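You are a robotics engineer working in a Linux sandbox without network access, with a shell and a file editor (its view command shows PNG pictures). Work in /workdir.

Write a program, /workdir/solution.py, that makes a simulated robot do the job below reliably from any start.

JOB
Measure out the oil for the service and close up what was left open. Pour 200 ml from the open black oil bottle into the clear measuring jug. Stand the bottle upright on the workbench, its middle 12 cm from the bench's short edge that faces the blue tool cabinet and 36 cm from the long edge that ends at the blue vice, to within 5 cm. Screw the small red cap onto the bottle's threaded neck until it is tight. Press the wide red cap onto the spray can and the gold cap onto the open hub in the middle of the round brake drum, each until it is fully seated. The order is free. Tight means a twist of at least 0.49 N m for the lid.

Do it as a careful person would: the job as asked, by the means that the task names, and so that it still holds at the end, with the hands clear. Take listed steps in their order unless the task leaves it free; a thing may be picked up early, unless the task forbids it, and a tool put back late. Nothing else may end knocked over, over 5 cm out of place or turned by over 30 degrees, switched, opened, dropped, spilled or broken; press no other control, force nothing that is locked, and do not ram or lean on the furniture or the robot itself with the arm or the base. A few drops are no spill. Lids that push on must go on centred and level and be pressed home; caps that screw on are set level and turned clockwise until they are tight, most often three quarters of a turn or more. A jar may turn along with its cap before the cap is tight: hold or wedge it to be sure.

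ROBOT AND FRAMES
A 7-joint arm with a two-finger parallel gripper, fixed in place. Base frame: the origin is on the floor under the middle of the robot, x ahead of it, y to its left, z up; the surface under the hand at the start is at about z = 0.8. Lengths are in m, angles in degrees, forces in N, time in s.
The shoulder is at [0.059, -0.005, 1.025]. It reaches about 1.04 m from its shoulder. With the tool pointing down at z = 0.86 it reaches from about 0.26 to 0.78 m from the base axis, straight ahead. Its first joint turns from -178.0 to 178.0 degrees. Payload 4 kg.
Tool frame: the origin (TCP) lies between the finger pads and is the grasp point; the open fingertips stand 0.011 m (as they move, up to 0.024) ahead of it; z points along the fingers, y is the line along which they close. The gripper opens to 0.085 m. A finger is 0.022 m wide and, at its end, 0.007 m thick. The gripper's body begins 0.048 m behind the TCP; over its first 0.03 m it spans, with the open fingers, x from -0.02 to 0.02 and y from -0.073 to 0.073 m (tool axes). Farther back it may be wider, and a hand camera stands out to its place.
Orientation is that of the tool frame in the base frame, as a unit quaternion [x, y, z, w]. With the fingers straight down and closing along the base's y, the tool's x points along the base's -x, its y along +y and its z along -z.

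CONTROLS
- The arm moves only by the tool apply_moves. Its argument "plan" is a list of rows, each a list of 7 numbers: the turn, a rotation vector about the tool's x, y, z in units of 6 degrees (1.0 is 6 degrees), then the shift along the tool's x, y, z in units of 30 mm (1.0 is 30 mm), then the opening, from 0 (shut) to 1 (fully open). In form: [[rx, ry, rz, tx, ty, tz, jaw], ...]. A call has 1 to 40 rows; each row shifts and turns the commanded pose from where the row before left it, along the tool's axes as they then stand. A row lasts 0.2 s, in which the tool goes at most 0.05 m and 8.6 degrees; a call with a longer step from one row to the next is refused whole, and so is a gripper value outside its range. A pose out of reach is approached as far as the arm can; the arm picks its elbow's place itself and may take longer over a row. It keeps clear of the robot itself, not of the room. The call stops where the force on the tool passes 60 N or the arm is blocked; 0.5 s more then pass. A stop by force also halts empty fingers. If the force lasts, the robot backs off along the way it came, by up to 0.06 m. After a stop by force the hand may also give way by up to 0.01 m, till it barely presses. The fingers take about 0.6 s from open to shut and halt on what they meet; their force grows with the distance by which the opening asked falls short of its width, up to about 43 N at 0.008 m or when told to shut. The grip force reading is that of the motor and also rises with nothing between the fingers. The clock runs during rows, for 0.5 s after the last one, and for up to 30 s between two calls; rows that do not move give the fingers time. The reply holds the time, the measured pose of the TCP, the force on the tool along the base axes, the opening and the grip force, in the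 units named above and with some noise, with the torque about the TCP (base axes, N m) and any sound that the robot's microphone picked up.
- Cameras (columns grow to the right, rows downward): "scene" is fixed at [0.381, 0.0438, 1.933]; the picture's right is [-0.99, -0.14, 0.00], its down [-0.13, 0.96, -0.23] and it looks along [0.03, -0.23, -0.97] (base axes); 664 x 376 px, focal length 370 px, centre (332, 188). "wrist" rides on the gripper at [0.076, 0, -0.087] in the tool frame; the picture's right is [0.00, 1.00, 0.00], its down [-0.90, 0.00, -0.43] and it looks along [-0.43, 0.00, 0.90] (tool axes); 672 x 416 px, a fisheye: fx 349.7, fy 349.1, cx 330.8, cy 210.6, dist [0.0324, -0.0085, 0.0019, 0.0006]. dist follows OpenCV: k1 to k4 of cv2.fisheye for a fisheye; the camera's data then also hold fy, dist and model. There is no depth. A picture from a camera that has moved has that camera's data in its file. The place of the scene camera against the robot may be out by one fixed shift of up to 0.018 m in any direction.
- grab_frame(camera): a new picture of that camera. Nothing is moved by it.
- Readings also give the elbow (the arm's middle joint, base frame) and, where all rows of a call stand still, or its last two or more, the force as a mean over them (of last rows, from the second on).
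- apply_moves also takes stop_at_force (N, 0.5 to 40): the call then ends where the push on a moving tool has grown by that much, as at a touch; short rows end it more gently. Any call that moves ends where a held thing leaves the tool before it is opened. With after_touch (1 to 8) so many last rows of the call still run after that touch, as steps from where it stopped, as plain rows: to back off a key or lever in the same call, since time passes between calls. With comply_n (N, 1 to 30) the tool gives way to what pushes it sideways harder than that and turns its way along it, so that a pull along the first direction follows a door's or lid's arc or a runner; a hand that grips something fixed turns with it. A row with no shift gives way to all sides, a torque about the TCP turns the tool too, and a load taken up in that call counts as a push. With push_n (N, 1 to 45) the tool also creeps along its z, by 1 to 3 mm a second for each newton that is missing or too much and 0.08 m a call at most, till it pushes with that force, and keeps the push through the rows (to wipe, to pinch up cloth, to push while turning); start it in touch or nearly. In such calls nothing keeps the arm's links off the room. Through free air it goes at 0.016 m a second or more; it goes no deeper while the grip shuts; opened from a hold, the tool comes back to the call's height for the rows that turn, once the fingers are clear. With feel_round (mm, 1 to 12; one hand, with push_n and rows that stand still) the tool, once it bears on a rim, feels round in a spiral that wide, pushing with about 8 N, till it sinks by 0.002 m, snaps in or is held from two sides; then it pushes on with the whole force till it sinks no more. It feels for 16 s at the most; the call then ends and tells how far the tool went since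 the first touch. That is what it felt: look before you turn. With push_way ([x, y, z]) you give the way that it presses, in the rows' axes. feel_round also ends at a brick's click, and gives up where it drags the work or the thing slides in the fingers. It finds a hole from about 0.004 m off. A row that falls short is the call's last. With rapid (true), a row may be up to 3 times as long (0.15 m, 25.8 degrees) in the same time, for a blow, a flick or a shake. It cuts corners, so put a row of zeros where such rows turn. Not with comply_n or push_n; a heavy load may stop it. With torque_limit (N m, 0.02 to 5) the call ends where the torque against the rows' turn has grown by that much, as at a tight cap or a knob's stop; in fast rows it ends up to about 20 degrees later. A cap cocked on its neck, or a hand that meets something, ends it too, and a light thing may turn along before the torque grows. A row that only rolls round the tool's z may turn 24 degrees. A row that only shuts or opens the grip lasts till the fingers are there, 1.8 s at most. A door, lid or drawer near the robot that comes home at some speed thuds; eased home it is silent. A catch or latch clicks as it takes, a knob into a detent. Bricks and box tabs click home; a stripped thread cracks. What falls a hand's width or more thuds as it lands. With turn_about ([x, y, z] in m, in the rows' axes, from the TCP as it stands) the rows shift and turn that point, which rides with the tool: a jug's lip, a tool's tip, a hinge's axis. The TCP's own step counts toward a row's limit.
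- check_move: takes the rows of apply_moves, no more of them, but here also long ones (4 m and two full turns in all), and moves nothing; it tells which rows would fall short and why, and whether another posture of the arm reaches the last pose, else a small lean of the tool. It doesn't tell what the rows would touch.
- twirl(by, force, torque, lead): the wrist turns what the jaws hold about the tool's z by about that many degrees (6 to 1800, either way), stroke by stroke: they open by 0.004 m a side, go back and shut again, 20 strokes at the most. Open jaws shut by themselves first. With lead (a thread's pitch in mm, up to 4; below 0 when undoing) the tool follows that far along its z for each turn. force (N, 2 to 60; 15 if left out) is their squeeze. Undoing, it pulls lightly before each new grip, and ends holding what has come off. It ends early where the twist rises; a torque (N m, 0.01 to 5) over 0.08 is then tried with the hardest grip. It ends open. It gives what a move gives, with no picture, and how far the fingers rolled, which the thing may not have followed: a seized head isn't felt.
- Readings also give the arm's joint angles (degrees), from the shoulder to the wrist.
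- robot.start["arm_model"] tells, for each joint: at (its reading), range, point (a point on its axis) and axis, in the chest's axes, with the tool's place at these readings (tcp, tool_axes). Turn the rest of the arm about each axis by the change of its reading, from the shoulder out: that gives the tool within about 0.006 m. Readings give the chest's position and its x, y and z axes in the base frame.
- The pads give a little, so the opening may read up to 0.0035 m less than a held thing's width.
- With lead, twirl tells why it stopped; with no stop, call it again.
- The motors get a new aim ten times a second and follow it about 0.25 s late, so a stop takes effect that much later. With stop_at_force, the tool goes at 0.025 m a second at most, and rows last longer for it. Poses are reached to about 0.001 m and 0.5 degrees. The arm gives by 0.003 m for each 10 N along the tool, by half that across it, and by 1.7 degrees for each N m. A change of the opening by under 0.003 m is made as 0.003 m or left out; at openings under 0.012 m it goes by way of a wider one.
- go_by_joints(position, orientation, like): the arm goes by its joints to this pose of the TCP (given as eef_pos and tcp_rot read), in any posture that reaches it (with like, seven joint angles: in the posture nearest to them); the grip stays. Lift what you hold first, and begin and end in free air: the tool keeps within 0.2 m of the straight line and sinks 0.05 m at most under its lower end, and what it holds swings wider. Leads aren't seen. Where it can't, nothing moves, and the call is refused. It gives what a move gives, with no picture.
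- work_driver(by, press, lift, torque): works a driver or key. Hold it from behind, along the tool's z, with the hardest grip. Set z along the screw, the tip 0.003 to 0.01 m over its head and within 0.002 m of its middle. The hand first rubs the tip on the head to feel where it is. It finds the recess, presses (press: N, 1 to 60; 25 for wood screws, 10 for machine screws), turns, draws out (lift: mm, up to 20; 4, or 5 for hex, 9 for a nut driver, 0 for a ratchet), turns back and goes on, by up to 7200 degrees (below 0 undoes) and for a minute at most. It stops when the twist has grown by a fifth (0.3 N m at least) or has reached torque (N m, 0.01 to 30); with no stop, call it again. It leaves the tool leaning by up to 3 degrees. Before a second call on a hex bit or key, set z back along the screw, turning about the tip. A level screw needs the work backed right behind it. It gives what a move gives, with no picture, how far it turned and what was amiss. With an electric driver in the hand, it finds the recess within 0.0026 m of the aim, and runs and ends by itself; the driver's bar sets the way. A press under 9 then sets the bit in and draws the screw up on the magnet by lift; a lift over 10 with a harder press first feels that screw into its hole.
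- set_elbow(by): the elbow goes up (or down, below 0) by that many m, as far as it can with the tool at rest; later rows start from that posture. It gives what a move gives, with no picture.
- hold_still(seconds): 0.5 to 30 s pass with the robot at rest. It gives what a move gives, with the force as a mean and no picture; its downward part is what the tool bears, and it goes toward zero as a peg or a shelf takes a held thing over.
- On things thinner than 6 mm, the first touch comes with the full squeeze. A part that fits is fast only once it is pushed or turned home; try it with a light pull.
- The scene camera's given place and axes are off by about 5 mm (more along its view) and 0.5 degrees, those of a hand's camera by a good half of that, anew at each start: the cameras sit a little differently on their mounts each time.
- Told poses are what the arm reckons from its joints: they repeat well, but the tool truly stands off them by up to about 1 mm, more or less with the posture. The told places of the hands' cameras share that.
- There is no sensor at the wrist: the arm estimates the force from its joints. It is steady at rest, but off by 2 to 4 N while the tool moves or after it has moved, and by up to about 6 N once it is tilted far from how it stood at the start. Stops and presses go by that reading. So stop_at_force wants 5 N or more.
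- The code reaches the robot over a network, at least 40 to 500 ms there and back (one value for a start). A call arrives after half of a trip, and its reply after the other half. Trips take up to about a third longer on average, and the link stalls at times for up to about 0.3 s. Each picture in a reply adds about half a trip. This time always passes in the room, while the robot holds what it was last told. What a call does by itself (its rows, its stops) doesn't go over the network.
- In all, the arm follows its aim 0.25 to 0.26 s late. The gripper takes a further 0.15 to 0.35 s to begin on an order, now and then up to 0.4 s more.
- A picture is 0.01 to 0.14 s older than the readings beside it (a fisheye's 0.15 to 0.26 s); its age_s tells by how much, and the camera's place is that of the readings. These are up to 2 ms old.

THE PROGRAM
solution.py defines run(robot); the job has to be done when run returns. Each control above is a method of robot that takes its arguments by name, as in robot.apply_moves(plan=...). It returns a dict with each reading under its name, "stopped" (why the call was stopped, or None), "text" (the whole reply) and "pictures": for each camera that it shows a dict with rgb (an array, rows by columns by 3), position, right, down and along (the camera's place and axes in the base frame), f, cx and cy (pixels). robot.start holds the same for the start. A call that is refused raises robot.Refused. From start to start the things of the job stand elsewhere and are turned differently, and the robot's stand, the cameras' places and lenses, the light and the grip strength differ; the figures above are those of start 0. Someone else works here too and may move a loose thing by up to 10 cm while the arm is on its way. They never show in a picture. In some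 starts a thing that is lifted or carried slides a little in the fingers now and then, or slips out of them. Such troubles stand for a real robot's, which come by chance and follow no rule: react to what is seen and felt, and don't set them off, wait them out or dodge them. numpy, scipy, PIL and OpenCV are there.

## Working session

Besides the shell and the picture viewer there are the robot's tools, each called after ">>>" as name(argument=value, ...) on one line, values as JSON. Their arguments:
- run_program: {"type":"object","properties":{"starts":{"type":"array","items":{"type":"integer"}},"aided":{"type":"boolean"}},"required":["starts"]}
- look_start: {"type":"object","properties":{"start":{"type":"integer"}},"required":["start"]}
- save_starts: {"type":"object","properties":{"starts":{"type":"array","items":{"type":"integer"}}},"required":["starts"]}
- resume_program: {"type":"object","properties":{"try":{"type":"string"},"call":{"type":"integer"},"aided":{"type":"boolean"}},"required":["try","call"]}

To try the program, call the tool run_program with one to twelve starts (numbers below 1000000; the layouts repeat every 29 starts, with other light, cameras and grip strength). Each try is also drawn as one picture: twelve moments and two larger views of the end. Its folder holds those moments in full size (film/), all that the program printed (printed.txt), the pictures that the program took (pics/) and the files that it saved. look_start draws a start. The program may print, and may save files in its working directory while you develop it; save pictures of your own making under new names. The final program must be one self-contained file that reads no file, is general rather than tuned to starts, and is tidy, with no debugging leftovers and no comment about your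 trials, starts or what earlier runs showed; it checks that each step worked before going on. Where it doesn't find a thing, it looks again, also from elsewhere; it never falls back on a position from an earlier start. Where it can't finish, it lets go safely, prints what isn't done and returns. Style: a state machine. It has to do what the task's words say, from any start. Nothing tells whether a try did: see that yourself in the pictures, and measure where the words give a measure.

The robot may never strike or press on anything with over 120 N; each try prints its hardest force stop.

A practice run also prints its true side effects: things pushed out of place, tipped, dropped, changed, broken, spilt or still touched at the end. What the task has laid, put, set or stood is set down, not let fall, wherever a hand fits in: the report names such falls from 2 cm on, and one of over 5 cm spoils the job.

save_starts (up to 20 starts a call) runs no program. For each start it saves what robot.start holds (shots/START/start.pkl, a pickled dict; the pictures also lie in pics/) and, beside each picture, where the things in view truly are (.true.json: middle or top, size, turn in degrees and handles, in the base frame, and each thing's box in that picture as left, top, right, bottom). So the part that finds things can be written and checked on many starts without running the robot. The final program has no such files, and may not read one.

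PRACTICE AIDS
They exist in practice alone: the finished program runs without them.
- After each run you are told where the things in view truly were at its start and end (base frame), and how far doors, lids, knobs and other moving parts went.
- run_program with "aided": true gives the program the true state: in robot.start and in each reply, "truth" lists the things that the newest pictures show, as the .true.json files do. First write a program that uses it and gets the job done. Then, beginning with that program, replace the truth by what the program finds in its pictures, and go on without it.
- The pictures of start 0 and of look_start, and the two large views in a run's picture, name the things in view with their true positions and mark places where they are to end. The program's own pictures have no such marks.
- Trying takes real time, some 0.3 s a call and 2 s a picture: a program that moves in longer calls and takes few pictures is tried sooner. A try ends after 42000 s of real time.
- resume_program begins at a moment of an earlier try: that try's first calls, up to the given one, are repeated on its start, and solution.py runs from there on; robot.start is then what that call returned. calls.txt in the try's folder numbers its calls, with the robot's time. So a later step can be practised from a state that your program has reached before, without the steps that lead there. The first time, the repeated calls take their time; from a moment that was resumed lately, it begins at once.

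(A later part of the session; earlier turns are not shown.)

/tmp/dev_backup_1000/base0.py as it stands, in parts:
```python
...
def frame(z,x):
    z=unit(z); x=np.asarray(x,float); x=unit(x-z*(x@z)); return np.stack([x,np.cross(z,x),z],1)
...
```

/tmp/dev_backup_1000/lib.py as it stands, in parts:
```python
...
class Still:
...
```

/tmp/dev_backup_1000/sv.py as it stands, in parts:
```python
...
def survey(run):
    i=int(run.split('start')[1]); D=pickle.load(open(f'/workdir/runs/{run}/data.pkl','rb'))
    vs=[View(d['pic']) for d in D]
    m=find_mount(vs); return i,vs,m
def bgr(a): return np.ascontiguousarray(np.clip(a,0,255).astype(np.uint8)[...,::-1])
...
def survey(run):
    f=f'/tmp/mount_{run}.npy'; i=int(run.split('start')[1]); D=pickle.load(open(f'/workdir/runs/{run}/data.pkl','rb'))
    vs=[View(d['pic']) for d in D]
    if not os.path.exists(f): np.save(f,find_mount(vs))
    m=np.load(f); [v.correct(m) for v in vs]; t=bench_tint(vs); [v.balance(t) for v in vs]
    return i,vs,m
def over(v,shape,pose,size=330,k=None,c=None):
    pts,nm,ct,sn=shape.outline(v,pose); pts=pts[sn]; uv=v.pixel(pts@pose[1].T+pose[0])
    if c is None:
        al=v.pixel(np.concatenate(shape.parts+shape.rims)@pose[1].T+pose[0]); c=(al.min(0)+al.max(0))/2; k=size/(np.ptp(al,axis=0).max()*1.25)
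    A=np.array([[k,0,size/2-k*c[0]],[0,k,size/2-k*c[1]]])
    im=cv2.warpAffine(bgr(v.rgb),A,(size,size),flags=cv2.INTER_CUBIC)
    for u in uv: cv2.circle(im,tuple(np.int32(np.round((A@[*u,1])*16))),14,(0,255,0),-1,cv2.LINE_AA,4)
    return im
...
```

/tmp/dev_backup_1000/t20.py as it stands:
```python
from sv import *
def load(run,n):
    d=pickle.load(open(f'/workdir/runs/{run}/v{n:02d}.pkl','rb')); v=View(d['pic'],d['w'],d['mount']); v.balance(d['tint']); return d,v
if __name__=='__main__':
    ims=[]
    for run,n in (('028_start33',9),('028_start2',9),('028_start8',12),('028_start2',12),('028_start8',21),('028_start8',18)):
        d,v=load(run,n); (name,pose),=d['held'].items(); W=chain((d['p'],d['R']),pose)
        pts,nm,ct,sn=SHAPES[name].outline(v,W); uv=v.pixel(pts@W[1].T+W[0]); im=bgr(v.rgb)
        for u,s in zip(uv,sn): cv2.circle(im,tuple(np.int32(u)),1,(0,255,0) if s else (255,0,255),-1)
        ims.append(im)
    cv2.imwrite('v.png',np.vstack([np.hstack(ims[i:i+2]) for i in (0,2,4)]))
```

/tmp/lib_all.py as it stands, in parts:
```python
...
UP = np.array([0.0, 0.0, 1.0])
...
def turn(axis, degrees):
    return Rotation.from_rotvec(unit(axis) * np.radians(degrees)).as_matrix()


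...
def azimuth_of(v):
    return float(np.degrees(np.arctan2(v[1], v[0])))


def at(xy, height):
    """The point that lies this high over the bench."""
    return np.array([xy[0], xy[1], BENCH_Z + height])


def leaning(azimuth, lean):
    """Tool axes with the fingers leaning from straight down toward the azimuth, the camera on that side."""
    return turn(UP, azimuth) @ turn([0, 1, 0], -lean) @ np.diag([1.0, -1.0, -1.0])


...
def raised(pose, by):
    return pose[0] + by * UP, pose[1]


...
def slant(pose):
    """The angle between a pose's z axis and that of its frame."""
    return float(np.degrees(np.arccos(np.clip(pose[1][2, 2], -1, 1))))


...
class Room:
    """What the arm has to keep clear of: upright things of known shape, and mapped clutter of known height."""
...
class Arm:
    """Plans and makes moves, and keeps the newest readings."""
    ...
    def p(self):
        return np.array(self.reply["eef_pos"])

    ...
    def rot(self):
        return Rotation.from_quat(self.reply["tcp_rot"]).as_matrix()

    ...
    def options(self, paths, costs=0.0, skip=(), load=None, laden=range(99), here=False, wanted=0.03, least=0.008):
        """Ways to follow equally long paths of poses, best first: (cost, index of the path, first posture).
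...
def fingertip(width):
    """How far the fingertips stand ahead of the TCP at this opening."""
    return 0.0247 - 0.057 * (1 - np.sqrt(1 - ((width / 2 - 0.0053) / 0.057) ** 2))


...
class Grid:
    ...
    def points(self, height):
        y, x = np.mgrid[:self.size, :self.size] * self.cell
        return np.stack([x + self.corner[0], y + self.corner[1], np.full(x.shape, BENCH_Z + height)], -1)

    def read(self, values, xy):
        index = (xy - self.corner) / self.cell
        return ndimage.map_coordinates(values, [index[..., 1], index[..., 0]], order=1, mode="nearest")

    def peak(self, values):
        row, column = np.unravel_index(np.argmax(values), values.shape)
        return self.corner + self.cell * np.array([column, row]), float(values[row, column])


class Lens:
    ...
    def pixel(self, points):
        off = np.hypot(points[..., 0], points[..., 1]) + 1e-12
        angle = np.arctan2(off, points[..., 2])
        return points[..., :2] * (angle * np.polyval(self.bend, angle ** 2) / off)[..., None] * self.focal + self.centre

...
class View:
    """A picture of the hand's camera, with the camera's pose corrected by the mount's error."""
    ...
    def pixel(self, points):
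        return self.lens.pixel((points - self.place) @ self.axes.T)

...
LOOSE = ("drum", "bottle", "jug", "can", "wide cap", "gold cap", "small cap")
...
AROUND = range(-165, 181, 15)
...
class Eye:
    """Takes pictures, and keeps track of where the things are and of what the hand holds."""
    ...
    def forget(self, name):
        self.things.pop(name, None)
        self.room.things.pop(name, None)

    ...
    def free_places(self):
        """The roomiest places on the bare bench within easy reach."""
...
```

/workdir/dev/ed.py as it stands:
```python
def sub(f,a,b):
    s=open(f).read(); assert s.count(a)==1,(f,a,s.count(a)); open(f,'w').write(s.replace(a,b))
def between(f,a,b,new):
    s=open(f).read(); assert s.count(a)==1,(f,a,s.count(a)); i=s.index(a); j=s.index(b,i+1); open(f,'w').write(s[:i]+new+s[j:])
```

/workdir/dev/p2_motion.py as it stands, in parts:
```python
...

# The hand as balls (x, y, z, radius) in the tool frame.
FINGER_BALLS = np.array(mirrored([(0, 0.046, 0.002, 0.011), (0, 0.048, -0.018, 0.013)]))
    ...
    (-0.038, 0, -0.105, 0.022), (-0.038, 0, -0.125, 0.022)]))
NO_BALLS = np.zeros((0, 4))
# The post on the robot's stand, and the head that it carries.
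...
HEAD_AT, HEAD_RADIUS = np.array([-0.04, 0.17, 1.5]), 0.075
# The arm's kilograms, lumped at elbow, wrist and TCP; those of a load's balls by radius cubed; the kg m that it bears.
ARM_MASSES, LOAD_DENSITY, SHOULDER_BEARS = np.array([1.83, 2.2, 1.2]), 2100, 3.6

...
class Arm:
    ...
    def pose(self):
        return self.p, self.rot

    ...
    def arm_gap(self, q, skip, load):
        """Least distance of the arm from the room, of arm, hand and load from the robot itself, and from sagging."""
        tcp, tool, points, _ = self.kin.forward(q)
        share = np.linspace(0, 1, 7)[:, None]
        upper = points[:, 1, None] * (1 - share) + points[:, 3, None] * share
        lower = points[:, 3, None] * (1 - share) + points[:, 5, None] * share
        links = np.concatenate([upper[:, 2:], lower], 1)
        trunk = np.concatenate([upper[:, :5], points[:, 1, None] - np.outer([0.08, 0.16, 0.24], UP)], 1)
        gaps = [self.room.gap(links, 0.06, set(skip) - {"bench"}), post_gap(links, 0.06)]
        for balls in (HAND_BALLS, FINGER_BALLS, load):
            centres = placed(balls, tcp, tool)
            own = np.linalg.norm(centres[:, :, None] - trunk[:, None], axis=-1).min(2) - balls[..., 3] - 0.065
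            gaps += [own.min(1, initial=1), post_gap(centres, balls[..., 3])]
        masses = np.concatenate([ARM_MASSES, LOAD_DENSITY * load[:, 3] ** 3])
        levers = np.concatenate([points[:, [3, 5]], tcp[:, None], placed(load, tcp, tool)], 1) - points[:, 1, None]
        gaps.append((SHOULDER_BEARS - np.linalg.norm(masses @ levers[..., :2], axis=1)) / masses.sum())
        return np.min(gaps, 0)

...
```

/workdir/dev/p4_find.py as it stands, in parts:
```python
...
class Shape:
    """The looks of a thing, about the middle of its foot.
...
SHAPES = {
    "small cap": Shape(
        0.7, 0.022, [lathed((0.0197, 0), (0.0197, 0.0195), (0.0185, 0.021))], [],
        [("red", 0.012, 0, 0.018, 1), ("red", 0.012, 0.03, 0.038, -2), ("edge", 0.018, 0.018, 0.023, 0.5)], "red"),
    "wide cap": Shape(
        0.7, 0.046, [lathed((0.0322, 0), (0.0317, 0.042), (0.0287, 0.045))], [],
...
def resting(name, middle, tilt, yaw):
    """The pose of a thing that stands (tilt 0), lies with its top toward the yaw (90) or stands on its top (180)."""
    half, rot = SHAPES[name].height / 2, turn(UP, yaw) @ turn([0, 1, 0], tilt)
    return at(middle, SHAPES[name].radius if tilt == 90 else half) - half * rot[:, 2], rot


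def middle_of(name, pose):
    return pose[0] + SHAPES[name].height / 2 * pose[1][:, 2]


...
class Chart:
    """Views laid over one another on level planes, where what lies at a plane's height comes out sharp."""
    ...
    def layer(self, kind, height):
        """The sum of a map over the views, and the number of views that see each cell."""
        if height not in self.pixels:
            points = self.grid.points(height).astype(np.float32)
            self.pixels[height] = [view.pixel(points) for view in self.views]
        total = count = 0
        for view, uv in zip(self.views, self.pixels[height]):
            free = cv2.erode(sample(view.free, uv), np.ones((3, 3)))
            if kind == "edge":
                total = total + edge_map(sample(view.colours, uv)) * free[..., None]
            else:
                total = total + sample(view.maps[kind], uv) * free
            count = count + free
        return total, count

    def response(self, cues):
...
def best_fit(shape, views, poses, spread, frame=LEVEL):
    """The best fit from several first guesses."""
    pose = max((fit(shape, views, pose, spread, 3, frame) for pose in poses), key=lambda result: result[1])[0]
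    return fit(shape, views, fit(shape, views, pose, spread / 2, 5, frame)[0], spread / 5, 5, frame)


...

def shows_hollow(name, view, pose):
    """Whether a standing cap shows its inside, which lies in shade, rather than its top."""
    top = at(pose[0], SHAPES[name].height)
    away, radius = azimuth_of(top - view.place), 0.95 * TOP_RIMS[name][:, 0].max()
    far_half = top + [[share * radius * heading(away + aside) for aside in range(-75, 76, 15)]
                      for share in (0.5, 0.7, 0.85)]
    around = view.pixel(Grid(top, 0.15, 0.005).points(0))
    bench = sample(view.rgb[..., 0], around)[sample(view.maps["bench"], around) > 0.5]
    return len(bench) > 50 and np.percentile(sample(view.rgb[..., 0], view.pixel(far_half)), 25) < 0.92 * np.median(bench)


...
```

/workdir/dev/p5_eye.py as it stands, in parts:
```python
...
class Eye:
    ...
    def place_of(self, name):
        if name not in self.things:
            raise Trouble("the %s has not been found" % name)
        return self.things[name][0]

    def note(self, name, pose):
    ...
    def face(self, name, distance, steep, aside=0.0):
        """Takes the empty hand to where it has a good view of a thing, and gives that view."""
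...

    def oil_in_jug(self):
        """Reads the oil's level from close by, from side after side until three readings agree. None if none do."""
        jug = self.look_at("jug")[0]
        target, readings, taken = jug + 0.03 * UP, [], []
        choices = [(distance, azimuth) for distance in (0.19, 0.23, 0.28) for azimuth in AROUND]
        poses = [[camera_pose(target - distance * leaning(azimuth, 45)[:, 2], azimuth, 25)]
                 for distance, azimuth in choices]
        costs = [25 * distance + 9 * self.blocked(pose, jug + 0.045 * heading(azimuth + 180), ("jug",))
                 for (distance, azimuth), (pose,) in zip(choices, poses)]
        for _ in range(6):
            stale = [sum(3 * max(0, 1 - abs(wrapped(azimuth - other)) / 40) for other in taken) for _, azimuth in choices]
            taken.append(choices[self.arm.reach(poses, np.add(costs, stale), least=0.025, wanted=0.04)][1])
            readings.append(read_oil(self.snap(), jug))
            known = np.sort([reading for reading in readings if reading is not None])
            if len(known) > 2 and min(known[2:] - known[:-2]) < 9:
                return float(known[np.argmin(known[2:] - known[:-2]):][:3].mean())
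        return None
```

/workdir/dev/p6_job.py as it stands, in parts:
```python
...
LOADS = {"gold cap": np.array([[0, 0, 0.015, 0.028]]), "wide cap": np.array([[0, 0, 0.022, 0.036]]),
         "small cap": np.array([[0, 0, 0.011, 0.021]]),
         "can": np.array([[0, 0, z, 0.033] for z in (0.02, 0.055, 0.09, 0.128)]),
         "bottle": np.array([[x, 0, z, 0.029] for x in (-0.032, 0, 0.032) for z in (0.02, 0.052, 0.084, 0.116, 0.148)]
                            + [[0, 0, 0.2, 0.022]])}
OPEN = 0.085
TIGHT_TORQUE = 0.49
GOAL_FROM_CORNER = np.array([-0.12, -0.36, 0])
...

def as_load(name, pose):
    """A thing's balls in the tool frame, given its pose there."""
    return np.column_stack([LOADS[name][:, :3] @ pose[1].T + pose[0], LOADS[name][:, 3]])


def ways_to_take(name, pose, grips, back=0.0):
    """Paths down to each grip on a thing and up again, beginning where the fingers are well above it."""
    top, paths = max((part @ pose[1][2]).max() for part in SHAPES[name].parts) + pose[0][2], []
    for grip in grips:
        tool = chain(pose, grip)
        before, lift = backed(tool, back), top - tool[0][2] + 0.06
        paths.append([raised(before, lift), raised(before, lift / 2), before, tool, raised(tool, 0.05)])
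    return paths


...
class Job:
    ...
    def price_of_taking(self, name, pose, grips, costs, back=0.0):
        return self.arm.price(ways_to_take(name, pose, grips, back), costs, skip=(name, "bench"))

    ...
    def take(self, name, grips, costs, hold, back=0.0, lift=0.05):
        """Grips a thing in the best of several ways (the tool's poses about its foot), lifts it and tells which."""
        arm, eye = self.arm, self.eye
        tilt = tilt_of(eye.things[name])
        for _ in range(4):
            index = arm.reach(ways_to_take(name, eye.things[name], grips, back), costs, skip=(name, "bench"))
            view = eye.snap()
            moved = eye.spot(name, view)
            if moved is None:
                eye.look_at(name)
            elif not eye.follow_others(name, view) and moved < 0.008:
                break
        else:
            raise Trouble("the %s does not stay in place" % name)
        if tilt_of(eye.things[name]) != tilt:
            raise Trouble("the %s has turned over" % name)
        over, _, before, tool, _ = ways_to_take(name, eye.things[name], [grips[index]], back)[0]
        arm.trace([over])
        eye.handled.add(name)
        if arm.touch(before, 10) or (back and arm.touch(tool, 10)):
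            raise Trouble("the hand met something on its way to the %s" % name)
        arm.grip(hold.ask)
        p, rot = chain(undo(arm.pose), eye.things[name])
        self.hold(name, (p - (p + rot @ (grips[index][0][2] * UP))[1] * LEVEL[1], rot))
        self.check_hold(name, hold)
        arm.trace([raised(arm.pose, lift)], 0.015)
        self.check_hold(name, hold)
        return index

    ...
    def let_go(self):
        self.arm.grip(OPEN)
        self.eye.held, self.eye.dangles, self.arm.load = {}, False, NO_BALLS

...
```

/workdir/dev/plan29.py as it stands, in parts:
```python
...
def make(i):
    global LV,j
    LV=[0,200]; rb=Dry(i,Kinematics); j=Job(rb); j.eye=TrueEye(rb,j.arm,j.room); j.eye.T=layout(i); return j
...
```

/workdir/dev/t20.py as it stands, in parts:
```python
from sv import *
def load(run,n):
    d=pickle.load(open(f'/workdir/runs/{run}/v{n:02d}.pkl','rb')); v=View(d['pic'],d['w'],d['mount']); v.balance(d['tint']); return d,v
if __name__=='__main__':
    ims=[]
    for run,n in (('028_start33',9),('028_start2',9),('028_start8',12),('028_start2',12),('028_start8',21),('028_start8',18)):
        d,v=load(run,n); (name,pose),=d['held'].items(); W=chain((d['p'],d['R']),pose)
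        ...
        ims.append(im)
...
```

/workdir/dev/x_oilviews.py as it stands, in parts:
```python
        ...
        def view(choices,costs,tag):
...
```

View /workdir/dev/v.png

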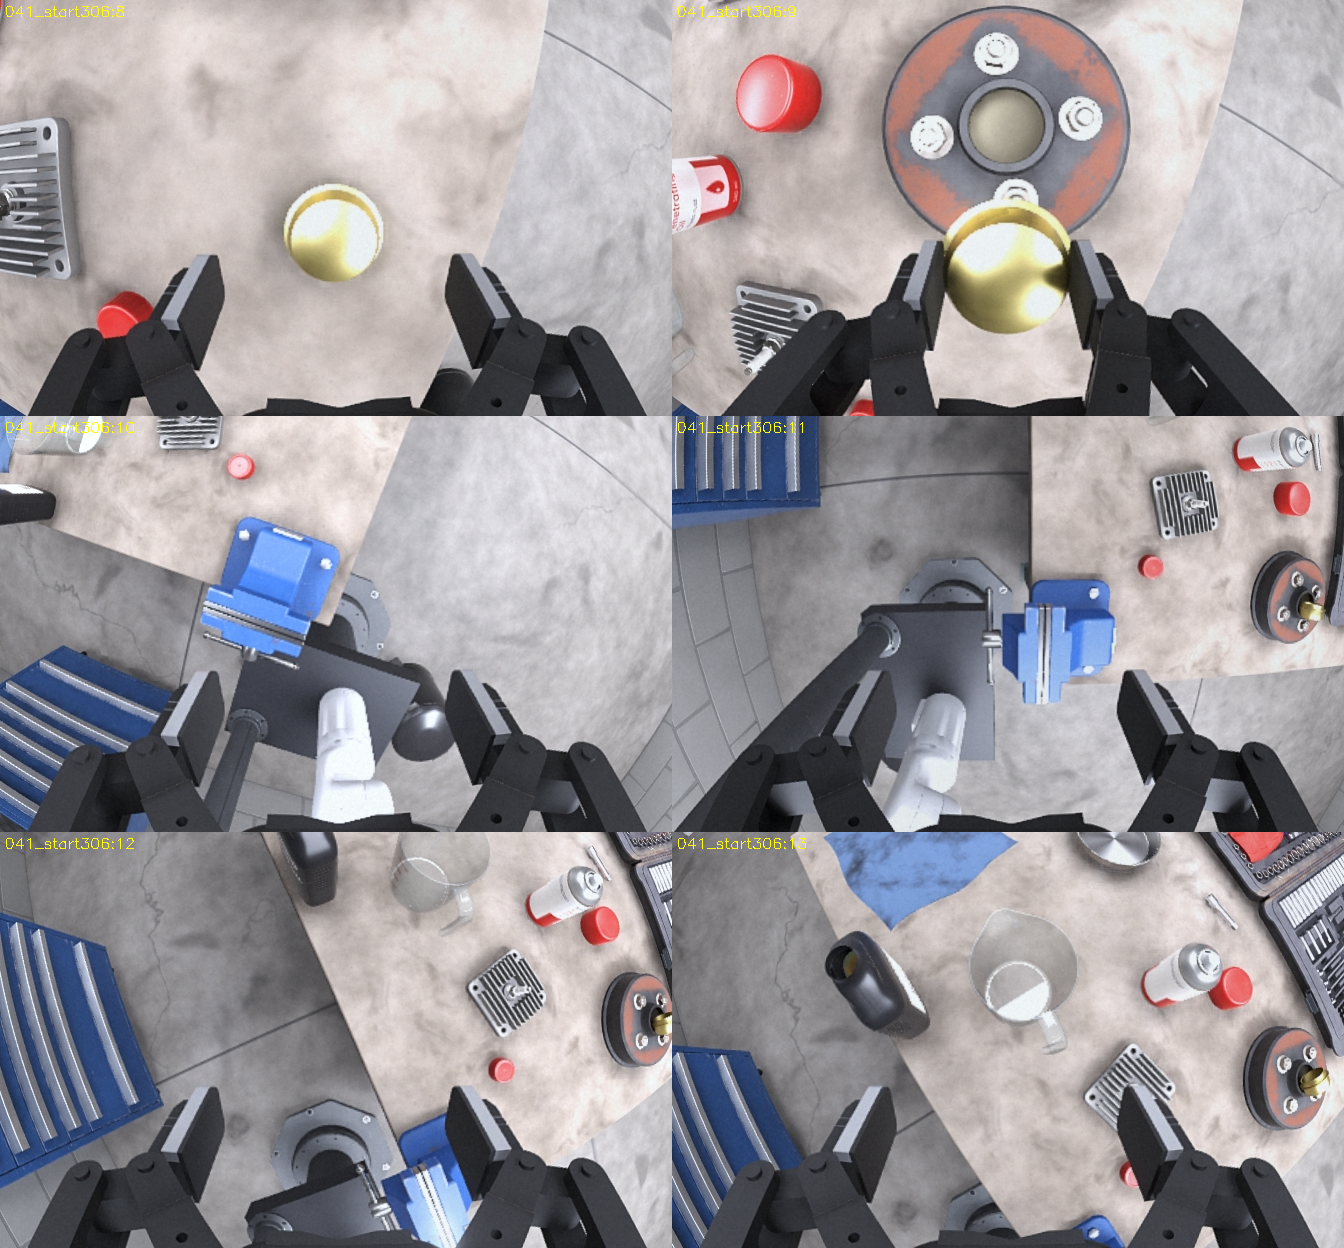

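```bash
cd /workdir/dev; free -m; ls ../runs/041_start314; cat ../runs/041_start314/calls.txt | tail -3; dmesg 2>/dev/null | tail -3; cat /sys/fs/cgroup/memory.max /sys/fs/cgroup/memory.events 2>/dev/null; cat sv.py | head -30; cat > t52.py <<'E'
from t20 import *
import resource
run=sys.argv[1]; st=int(run.split('start')[1])
rb=Still(st%29); room=Room(); arm=Arm(rb,room); eye=Eye(rb,arm,room); arm.reach=lambda *a,**k:0
it=iter(range(1,99))
def snap():
    d=pickle.load(open(f'/workdir/runs/{run}/v{next(it):02d}.pkl','rb')); return View(d['pic'],d['w'])
eye.snap=snap
rss=lambda:resource.getrusage(resource.RUSAGE_SELF).ru_maxrss//1024
for f in ('find_mount','bench_tint','locate'):
    def w(*a,_f=globals()[f],_n=f,**k):
        t=time.time(); r=_f(*a,**k); print(_n,a[0] if _n=='locate' else '','%.1fs'%(time.time()-t),rss(),'MB'); return r
    globals()[f]=w
print(rss(),'MB'); print(eye.survey(list(LOOSE)),{n:p[0].round(3) for n,p in eye.things.items()},rss())
E
OMP_NUM_THREADS=1 python3 t52.py 041_start314
```

```text
               total        used        free      shared  buff/cache   available
Mem:            3984         361        3012          13         838        3623
Swap:              0           0           0
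calls.txt
film
film.png
log.txt
pics
printed.txt
solution.py
v01.pkl
v02.pkl
v03.pkl
v04.pkl
v05.pkl
v06.pkl
16 27.0 s go_by_joints
17 28.1 s hold_still
18 28.2 s grab_frame
from lib import *
from mont import mont
import os
loadlib(globals(),['x_truth.py'])
def survey(run):
    i=int(run.split('start')[1]); D=pickle.load(open(f'/workdir/runs/{run}/data.pkl','rb'))
    vs=[View(d['pic']) for d in D]
    m=find_mount(vs); return i,vs,m
def bgr(a): return np.ascontiguousarray(np.clip(a,0,255).astype(np.uint8)[...,::-1])
RUNS=['008_start0']+['010_start%d'%k for k in (1,2,6,8,15,17,21,23)]+['024_start%d'%k for k in (119,123,127,132,134,141,142,144)]
_old=survey
def survey(run):
    f=f'/tmp/mount_{run}.npy'; i=int(run.split('start')[1]); D=pickle.load(open(f'/workdir/runs/{run}/data.pkl','rb'))
    vs=[View(d['pic']) for d in D]
    if not os.path.exists(f): np.save(f,find_mount(vs))
    m=np.load(f); [v.correct(m) for v in vs]; t=bench_tint(vs); [v.balance(t) for v in vs]
    return i,vs,m
def over(v,shape,pose,size=330,k=None,c=None):
    pts,nm,ct,sn=shape.outline(v,pose); pts=pts[sn]; uv=v.pixel(pts@pose[1].T+pose[0])
    if c is None:
        al=v.pixel(np.concatenate(shape.parts+shape.rims)@pose[1].T+pose[0]); c=(al.min(0)+al.max(0))/2; k=size/(np.ptp(al,axis=0).max()*1.25)
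    A=np.array([[k,0,size/2-k*c[0]],[0,k,size/2-k*c[1]]])
    im=cv2.warpAffine(bgr(v.rgb),A,(size,size),flags=cv2.INTER_CUBIC)
    for u in uv: cv2.circle(im,tuple(np.int32(np.round((A@[*u,1])*16))),14,(0,255,0),-1,cv2.LINE_AA,4)
    return im
def close(run,names,mount=None):
    D=[pickle.load(open(f'/workdir/runs/{run}/{n}.pkl','rb')) for n in names]
    return [View(d['pic'],d.get('w',0.085),np.zeros(6) if mount is None else mount) for d in D]
97 MB
[] {'vice': array([ 0.348, -0.051,  0.8  ]), 'drum': array([ 0.721, -0.004,  0.8  ]), 'bottle': array([0.369, 0.452, 0.8  ]), 'jug': array([0.574, 0.435, 0.8  ]), 'can': array([0.801, 0.397, 0.8  ]), 'wide cap': array([0.783, 0.209, 0.8  ]), 'gold cap': array([ 0.582, -0.061,  0.8  ]), 'small cap': array([0.482, 0.059, 0.8  ])} 489
```

```bash
cd /workdir/dev; python3 - <<'E'
from ed import *
sub('p4_find.py','''            points = self.grid.points(height).astype(np.float32)
            self.pixels[height] = [view.pixel(points) for view in self.views]''','''            points = self.grid.points(height)
            self.pixels[height] = [view.pixel(points).astype(np.float32) for view in self.views]''')
sub('p2_motion.py','NO_BALLS = np.zeros((0, 4))','NO_LOAD = np.zeros((0, 5))')
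for f in ('p2_motion.py','p6_job.py'):
    s=open(f).read().replace('NO_BALLS','NO_LOAD'); open(f,'w').write(s)
sub('p2_motion.py','''# The hand as balls (x, y, z, radius) in the tool frame.''','''# The hand as balls (x, y, z, radius) in the tool frame. A load's balls also have their kilograms.''')
sub('p2_motion.py','''# The arm's kilograms, lumped at elbow, wrist and TCP; those of a load's balls by radius cubed; the kg m that it bears.
ARM_MASSES, LOAD_DENSITY, SHOULDER_BEARS = np.array([1.83, 2.2, 1.2]), 2100, 3.6''','''# The arm's kilograms, lumped at elbow, wrist and TCP, and the kg m that the shoulder holds up.
ARM_MASSES, SHOULDER_BEARS = np.array([1.83, 2.2, 1.2]), 3.6''')
sub('p2_motion.py','LOAD_DENSITY * load[:, 3] ** 3','load[:, 4]')
sub('p6_job.py','''OPEN = 0.085
''','''KILOGRAMS = {"gold cap": 0.05, "wide cap": 0.01, "small cap": 0.01, "can": 0.3, "bottle": 0.78}
OPEN = 0.085
''')
between('p6_job.py','def as_load(name, pose):','def ways_to_take','''def as_load(name, pose):
    """A thing's balls in the tool frame, given its pose there."""
    balls = LOADS[name]
    return np.column_stack([balls[:, :3] @ pose[1].T + pose[0], balls[:, 3], [KILOGRAMS[name] / len(balls)] * len(balls)])


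def taking(name):
    """The planner's limits for ways_to_take: the thing is no obstacle, and at the end its weight hangs on the tool."""
    return {"skip": (name, "bench"), "load": np.array([[0, 0, 0, 0, KILOGRAMS[name]]]), "laden": (4,)}


''')
sub('p6_job.py','ways_to_take(name, pose, grips, back), costs, skip=(name, "bench"))','ways_to_take(name, pose, grips, back), costs, **taking(name))')
sub('p6_job.py','ways_to_take(name, eye.things[name], grips, back), costs, skip=(name, "bench"))','ways_to_take(name, eye.things[name], grips, back), costs, **taking(name))')
E
export OMP_NUM_THREADS=1; python3 t52.py 041_start314 | tail -c 30; (python3 plan29.py $(seq 0 14) > /tmp/pa.txt 2>&1 &  python3 plan29.py $(seq 15 28) > /tmp/pb.txt 2>&1; wait); cat /tmp/pa.txt /tmp/pb.txt | grep -E "^[0-9]+ |Not|:" | sed -E 's/oil_i.*//; s/^([0-9]+) take[^|]*\|set_c[^|]*\|/\1 /' | cut -c1-200; python3 - <<'E'
from t20 import *
ims=[]
for n in (13,14,15,19,20,21):
    d,v=load('041_start306',n); c=v.pixel(d['things']['drum'][0]+0.07*UP) if 'drum' in d['things'] else v.pixel(np.array([.755,.263,.87])); k=4
    ims.append(cv2.warpAffine(bgr(v.rgb),np.array([[k,0,220-k*c[0]],[0,k,200-k*c[1]]]),(440,400),flags=cv2.INTER_CUBIC))
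cv2.imwrite('v.png',np.vstack([np.hstack(ims[:3]),np.hstack(ims[3:])]))
E
```

```text
y([0.482, 0.059, 0.8  ])} 398
0 take 312/0.3/15|set_c 61/0.1/15|SHIFT 415/0.2/0|take 41/0.3/54|find_ 322/0.1/54|aim 395/0.8/97|put_d 187/0.2/54|
1 take 159/0.2/25|set_c 48/0.2/25|take 7/1.0/54|find_ 311/0.3/54|aim 63/0.8/97|put_d 265/0.5/54|
2 take 266/0.2/15|set_c 21/0.1/15|take 23/1.5/62|find_ 238/0.2/62|aim 448/0.3/96|put_d 207/0.3/62|
3 take 153/0.2/25|set_c 19/0.1/25|take 7/1.4/54|find_ 369/0.2/54|aim 356/0.4/97|put_d 229/0.3/54|
4 take 564/0.2/15|set_c 27/0.1/15|take 6/0.8/54|find_ 241/0.4/54|aim 275/0.8/97|put_d 192/0.4/54|
5 take 207/0.3/0|set_c 146/0.1/0|take 5/1.6/54|find_ 230/0.5/54|aim 246/0.6/97|put_d 192/0.4/54|
6 take 445/0.3/0|set_c 147/0.1/0|take 31/1.0/54|find_ 229/0.2/54|aim 305/0.6/97|put_d 196/0.3/54|
7 take 329/0.1/25|set_c 18/0.1/25|SHIFT 374/0.2/0|take 36/0.6/62|find_ 182/0.1/62|aim 312/0.2/96|put_d 175/0.5/62|
8 take 182/0.1/45|set_c 11/0.3/45|take 16/0.7/54|find_ 225/0.3/54|aim 179/0.4/97|put_d 201/0.3/54|
9 SHIFT 215/0.1/25|take 87/0.2/25|set_c 62/0.1/25|take 32/0.4/62|find_ 257/0.1/62|aim 340/0.2/96|put_d 179/0.2/62|
10 take 157/0.3/25|set_c 51/0.2/25|take 16/0.7/54|find_ 375/0.2/54|aim 355/0.8/97|put_d 246/0.2/54|
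11 take 16/1.2/45|set_c 66/0.1/45|SHIFT 294/0.2/0|take 31/0.5/62|find_ 91/0.1/62|aim 208/0.2/96|put_d 122/0.2/62|
12 take 6/1.4/25|set_c 13/0.2/25|take 31/0.5/62|find_ 215/0.2/62|aim 406/0.2/96|put_d 178/0.2/62|
13 take 83/0.3/35|set_c 20/0.1/35|take 35/0.5/62|find_ 227/0.1/62|aim 450/0.3/96|put_d 253/0.2/62|
14 take 325/0.1/25|set_c 19/0.1/25|SHIFT 432/0.2/0|take 37/0.5/70|find_ 186/0.2/70|aim 417/0.2/94|put_d 157/0.4/70|
15 SHIFT 142/0.2/25|take 17/0.7/45|set_c 60/0.1/45|take 31/0.1/62|find_ 299/0.1/62|aim 300/0.2/96|put_d 198/0.1/62|
16 take 84/0.3/35|set_c 35/0.1/35|take 35/0.4/70|find_ 118/0.3/70|aim 218/0.2/94|put_d 129/0.2/70|
17 take 136/0.2/25|set_c 37/0.1/25|take 24/0.8/62|find_ 289/0.2/62|aim 113/0.4/96|put_d 236/0.4/62|
18 take 241/0.3/15|set_c 22/0.1/15|take 38/1.2/70|find_ 139/0.2/70|aim 300/0.2/94|put_d 113/0.3/70|
19 take 316/0.2/15|set_c 43/0.1/15|take 27/1.4/62|find_ 206/0.3/62|aim 231/0.3/96|put_d 150/0.2/62|
20 take 176/0.1/35|set_c 14/0.1/35|SHIFT 25/0.1/35|take 22/0.8/62|find_ 209/0.4/62|aim 294/0.2/96|put_d 160/0.1/62|
21 SHIFT 224/0.1/25|take 54/0.6/15|set_c 69/0.1/15|take 22/0.6/62|find_ 237/0.1/62|aim 452/0.3/96|put_d 205/0.4/62|
22 take 292/0.1/25|set_c 20/0.1/25|take 31/0.4/70|find_ 146/0.3/70|aim 261/0.2/94|put_d 173/0.2/70|
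23 take 177/0.2/25|set_c 56/0.1/25|take 7/1.1/70|find_ 98/0.6/70|aim 329/0.3/94|put_d 148/0.5/70|
24 take 281/0.1/35|set_c 16/0.1/35|take 8/0.7/70|find_ 153/0.4/70|aim 289/0.2/94|put_d 174/0.4/70|
25 take 71/0.1/35|set_c 15/0.1/35|SHIFT 124/0.2/20|take 28/0.4/70|find_ 229/0.2/70|aim 410/0.2/94|put_d 179/0.2/70|
26 take 252/0.1/35|set_c 38/0.1/35|take 5/2.0/54|find_ 180/0.5/54|aim 179/0.5/97|put_d 130/0.2/54|
27 take 166/0.1/35|set_c 12/0.1/35|take 28/0.4/62|find_ 262/0.1/62|aim 445/0.5/96|put_d 211/0.1/62|
28 take 216/0.1/35|set_c 34/0.1/35|take 30/0.5/70|find_ 142/0.2/70|aim 277/0.2/94|put_d 173/0.2/70|
```

View /workdir/dev/v.png

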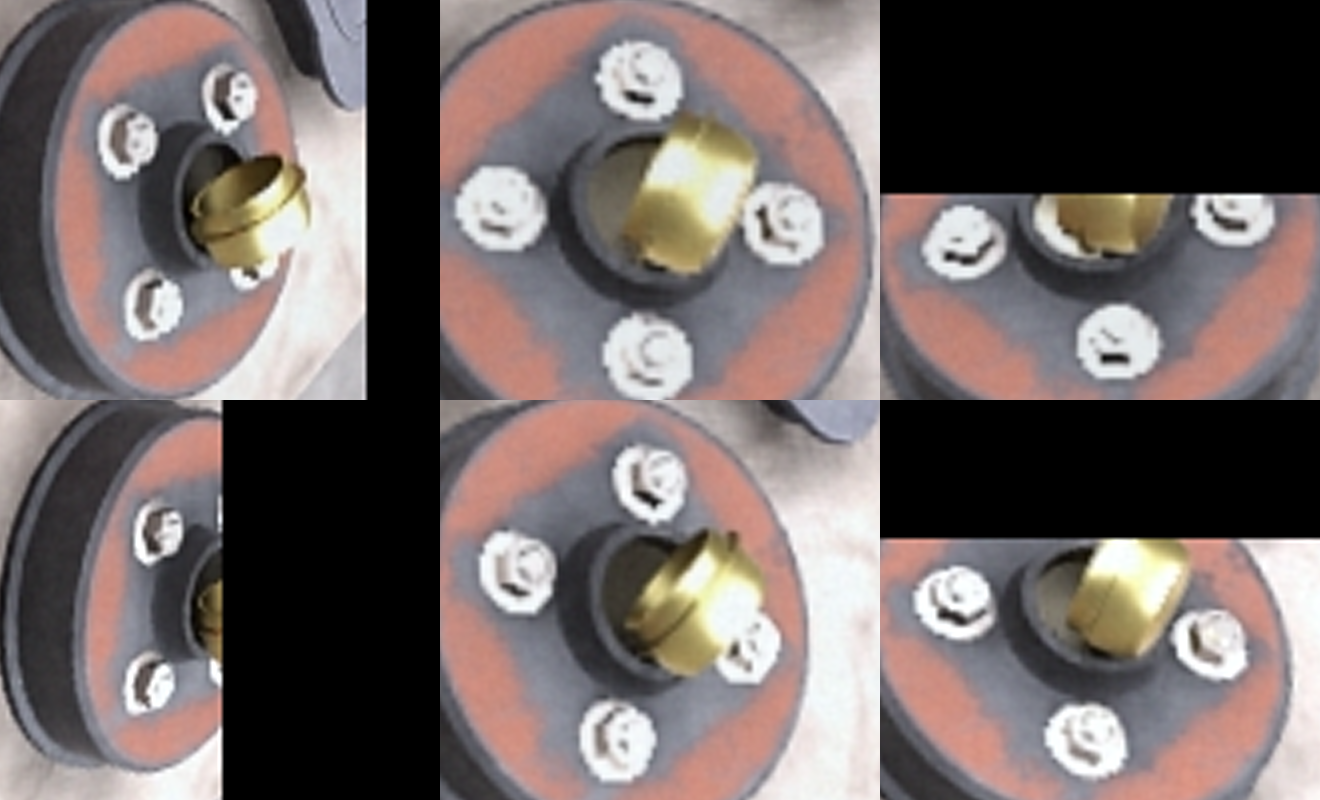

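```bash
cd /workdir/runs; grep -h -A1 "LAID gold" 03[0-4]*/log.txt | grep -v "^--" | cut -c1-200 | sed -e "s/'name': 'grease cap', //" -e 's/.foot_top_z.*//' | head -40; cd ../dev; cat > t53.py <<'E'
import plan29
from plan29 import *
# lean limits for picking the inverted gold cap and releasing it
j=plan29.make(int(sys.argv[1])); j.eye.survey(LOOSE); j.eye.forget('gold cap'); places=list(j.eye.free_places()); name='gold cap'
print(np.round(places,2).tolist())
for h in (0.012,0.018,0.024,0.03,0.04,0.05):
    out=[]
    for sg in (1,-1):
        best=None
        for lean in range(90,30,-2):
            paths=[]
            for p in places:
                for az in AROUND:
                    R=leaning(az,sg*lean); tool=(p+h*UP-(fingertip(0.056)-0.006)*R[:,2],R); paths.append([raised(tool,0.08),tool])
            o=j.arm.options(paths,skip=('bench',),least=0.004)
            if len(o)>3: best=(lean,len(o)); break
        out.append(best)
    print(h,out)
E
OMP_NUM_THREADS=1 python3 t53.py 16;OMP_NUM_THREADS=1 python3 t53.py 4
```

```text
 103.9 LAID gold cap 90 axis [-0.87 -0.5   0.  ] at [ 0.51  -0.122  0.832]
 111.7 TRUE {'centre': [0.469, -0.146, 0.817], 'size': [0.056, 0.056, 0.03], 'yaw': -97.0, 'tilt': 174, 
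[[0.53, 0.17, 0.8], [0.31, 0.47, 0.8], [0.55, 0.25, 0.8], [0.32, 0.39, 0.8]]
0.012 [(64, 149), (48, 228)]
0.018 [(68, 136), (50, 220)]
0.024 [(70, 132), (54, 175)]
0.03 [(74, 120), (56, 171)]
0.04 [(78, 114), (60, 159)]
0.05 [(82, 102), (64, 162)]
[[0.55, 0.33, 0.8], [0.5, -0.13, 0.8], [0.31, 0.6, 0.8], [0.32, 0.15, 0.8]]
0.012 [(64, 91), (48, 112)]
0.018 [(68, 77), (50, 108)]
0.024 [(70, 76), (54, 95)]
0.03 [(74, 68), (56, 91)]
0.04 [(78, 53), (60, 87)]
0.05 [(82, 42), (64, 73)]
```

```bash
cd /workdir/dev; python3 - <<'E'
from ed import *
sub('p4_find.py','return at(middle, SHAPES[name].radius if tilt == 90 else half)','return at(middle, SHAPES[name].radius if tilt % 180 else half)')
sub('p4_find.py','''def shows_hollow(name, view, pose):''','''def locate_astray(name, views, near, top):
    """Where a cap is caught around a place and up to a height, at whatever tilt: (pose, how well it fits)."""
    shape, chart = SHAPES[name], Chart(views, near, 0.2)
    within = np.linalg.norm(chart.grid.points(0)[..., :2] - near[:2], axis=-1) < 0.14
    places = []
    for height in np.arange(0.025, top, 0.012):
        cues = [(shape.colour, height, 0, 0.7 * shape.radius, 1), (shape.colour, height, 1.5 * shape.radius, 0.06, -1)]
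        place, likely = chart.grid.peak(np.where(within, chart.response(cues), -9))
        places.append((likely, at(place, height)))
    middle = max(places, key=lambda place: place[0])[1]
    turns = [turn(UP, yaw) @ turn([0, 1, 0], tilt) for tilt in (15, 55, 90, 125, 165) for yaw in range(0, 360, 45)]
    rimmed = Shape(shape.sure, shape.height, shape.parts, colour=shape.colour)
    (foot, rot), quality = best_fit(rimmed, views, [(middle - shape.height / 2 * rot[:, 2], rot) for rot in turns],
                                    np.array([0.008, 0.008, 0.008, 20, 20, 20]))
    return (foot, turn(UP, azimuth_of(rot[:, 2])) @ turn([0, 1, 0], slant((foot, rot)))), quality


def shows_hollow(name, view, pose):''')
sub('p5_eye.py','''    def oil_in_jug(self):''','''    def look_around(self, name, seat):
        """Looks for a cap that may have fallen onto its seat, or against it. Tells whether it is there."""
        views = [self.face(seat, 0.2 + SHAPES[seat].height / 2, 60, aside) for aside in (0, 90, -90)]
        pose, quality = locate_astray(name, views, self.place_of(seat), SHAPES[seat].height + 0.04)
        if quality > SHAPES[name].sure:
            self.note(name, pose)
        return quality > SHAPES[name].sure

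    def oil_in_jug(self):''')
E
cat > t54.py <<'E'
from t20 import *
run=sys.argv[1]; name=sys.argv[2]; seat={'gold cap':'drum','wide cap':'can','small cap':'bottle'}[name]
L=[load(run,int(n)) for n in sys.argv[3:]]; near=L[-1][0]['things'].get(seat,(np.array([.755,.263,.8]),))[0]
t=time.time(); pose,q=locate_astray(name,[v for d,v in L],near,SHAPES[seat].height+0.04); print(middle_of(name,pose).round(4),slant(pose),azimuth_of(pose[1][:,2]),q,time.time()-t,(L[-1][0]['truth'] or {}).get(name))
cv2.imwrite('v.png',np.hstack([over(v,SHAPES[name],pose) for d,v in L]))
E
OMP_NUM_THREADS=1 python3 t54.py 041_start306 'gold cap' 13 14 20 21
```

```text
[0.7562 0.2542 0.8838] 80.25000860000728 -92.51970494072133 0.6646908060998074 0.3457660675048828 None
```

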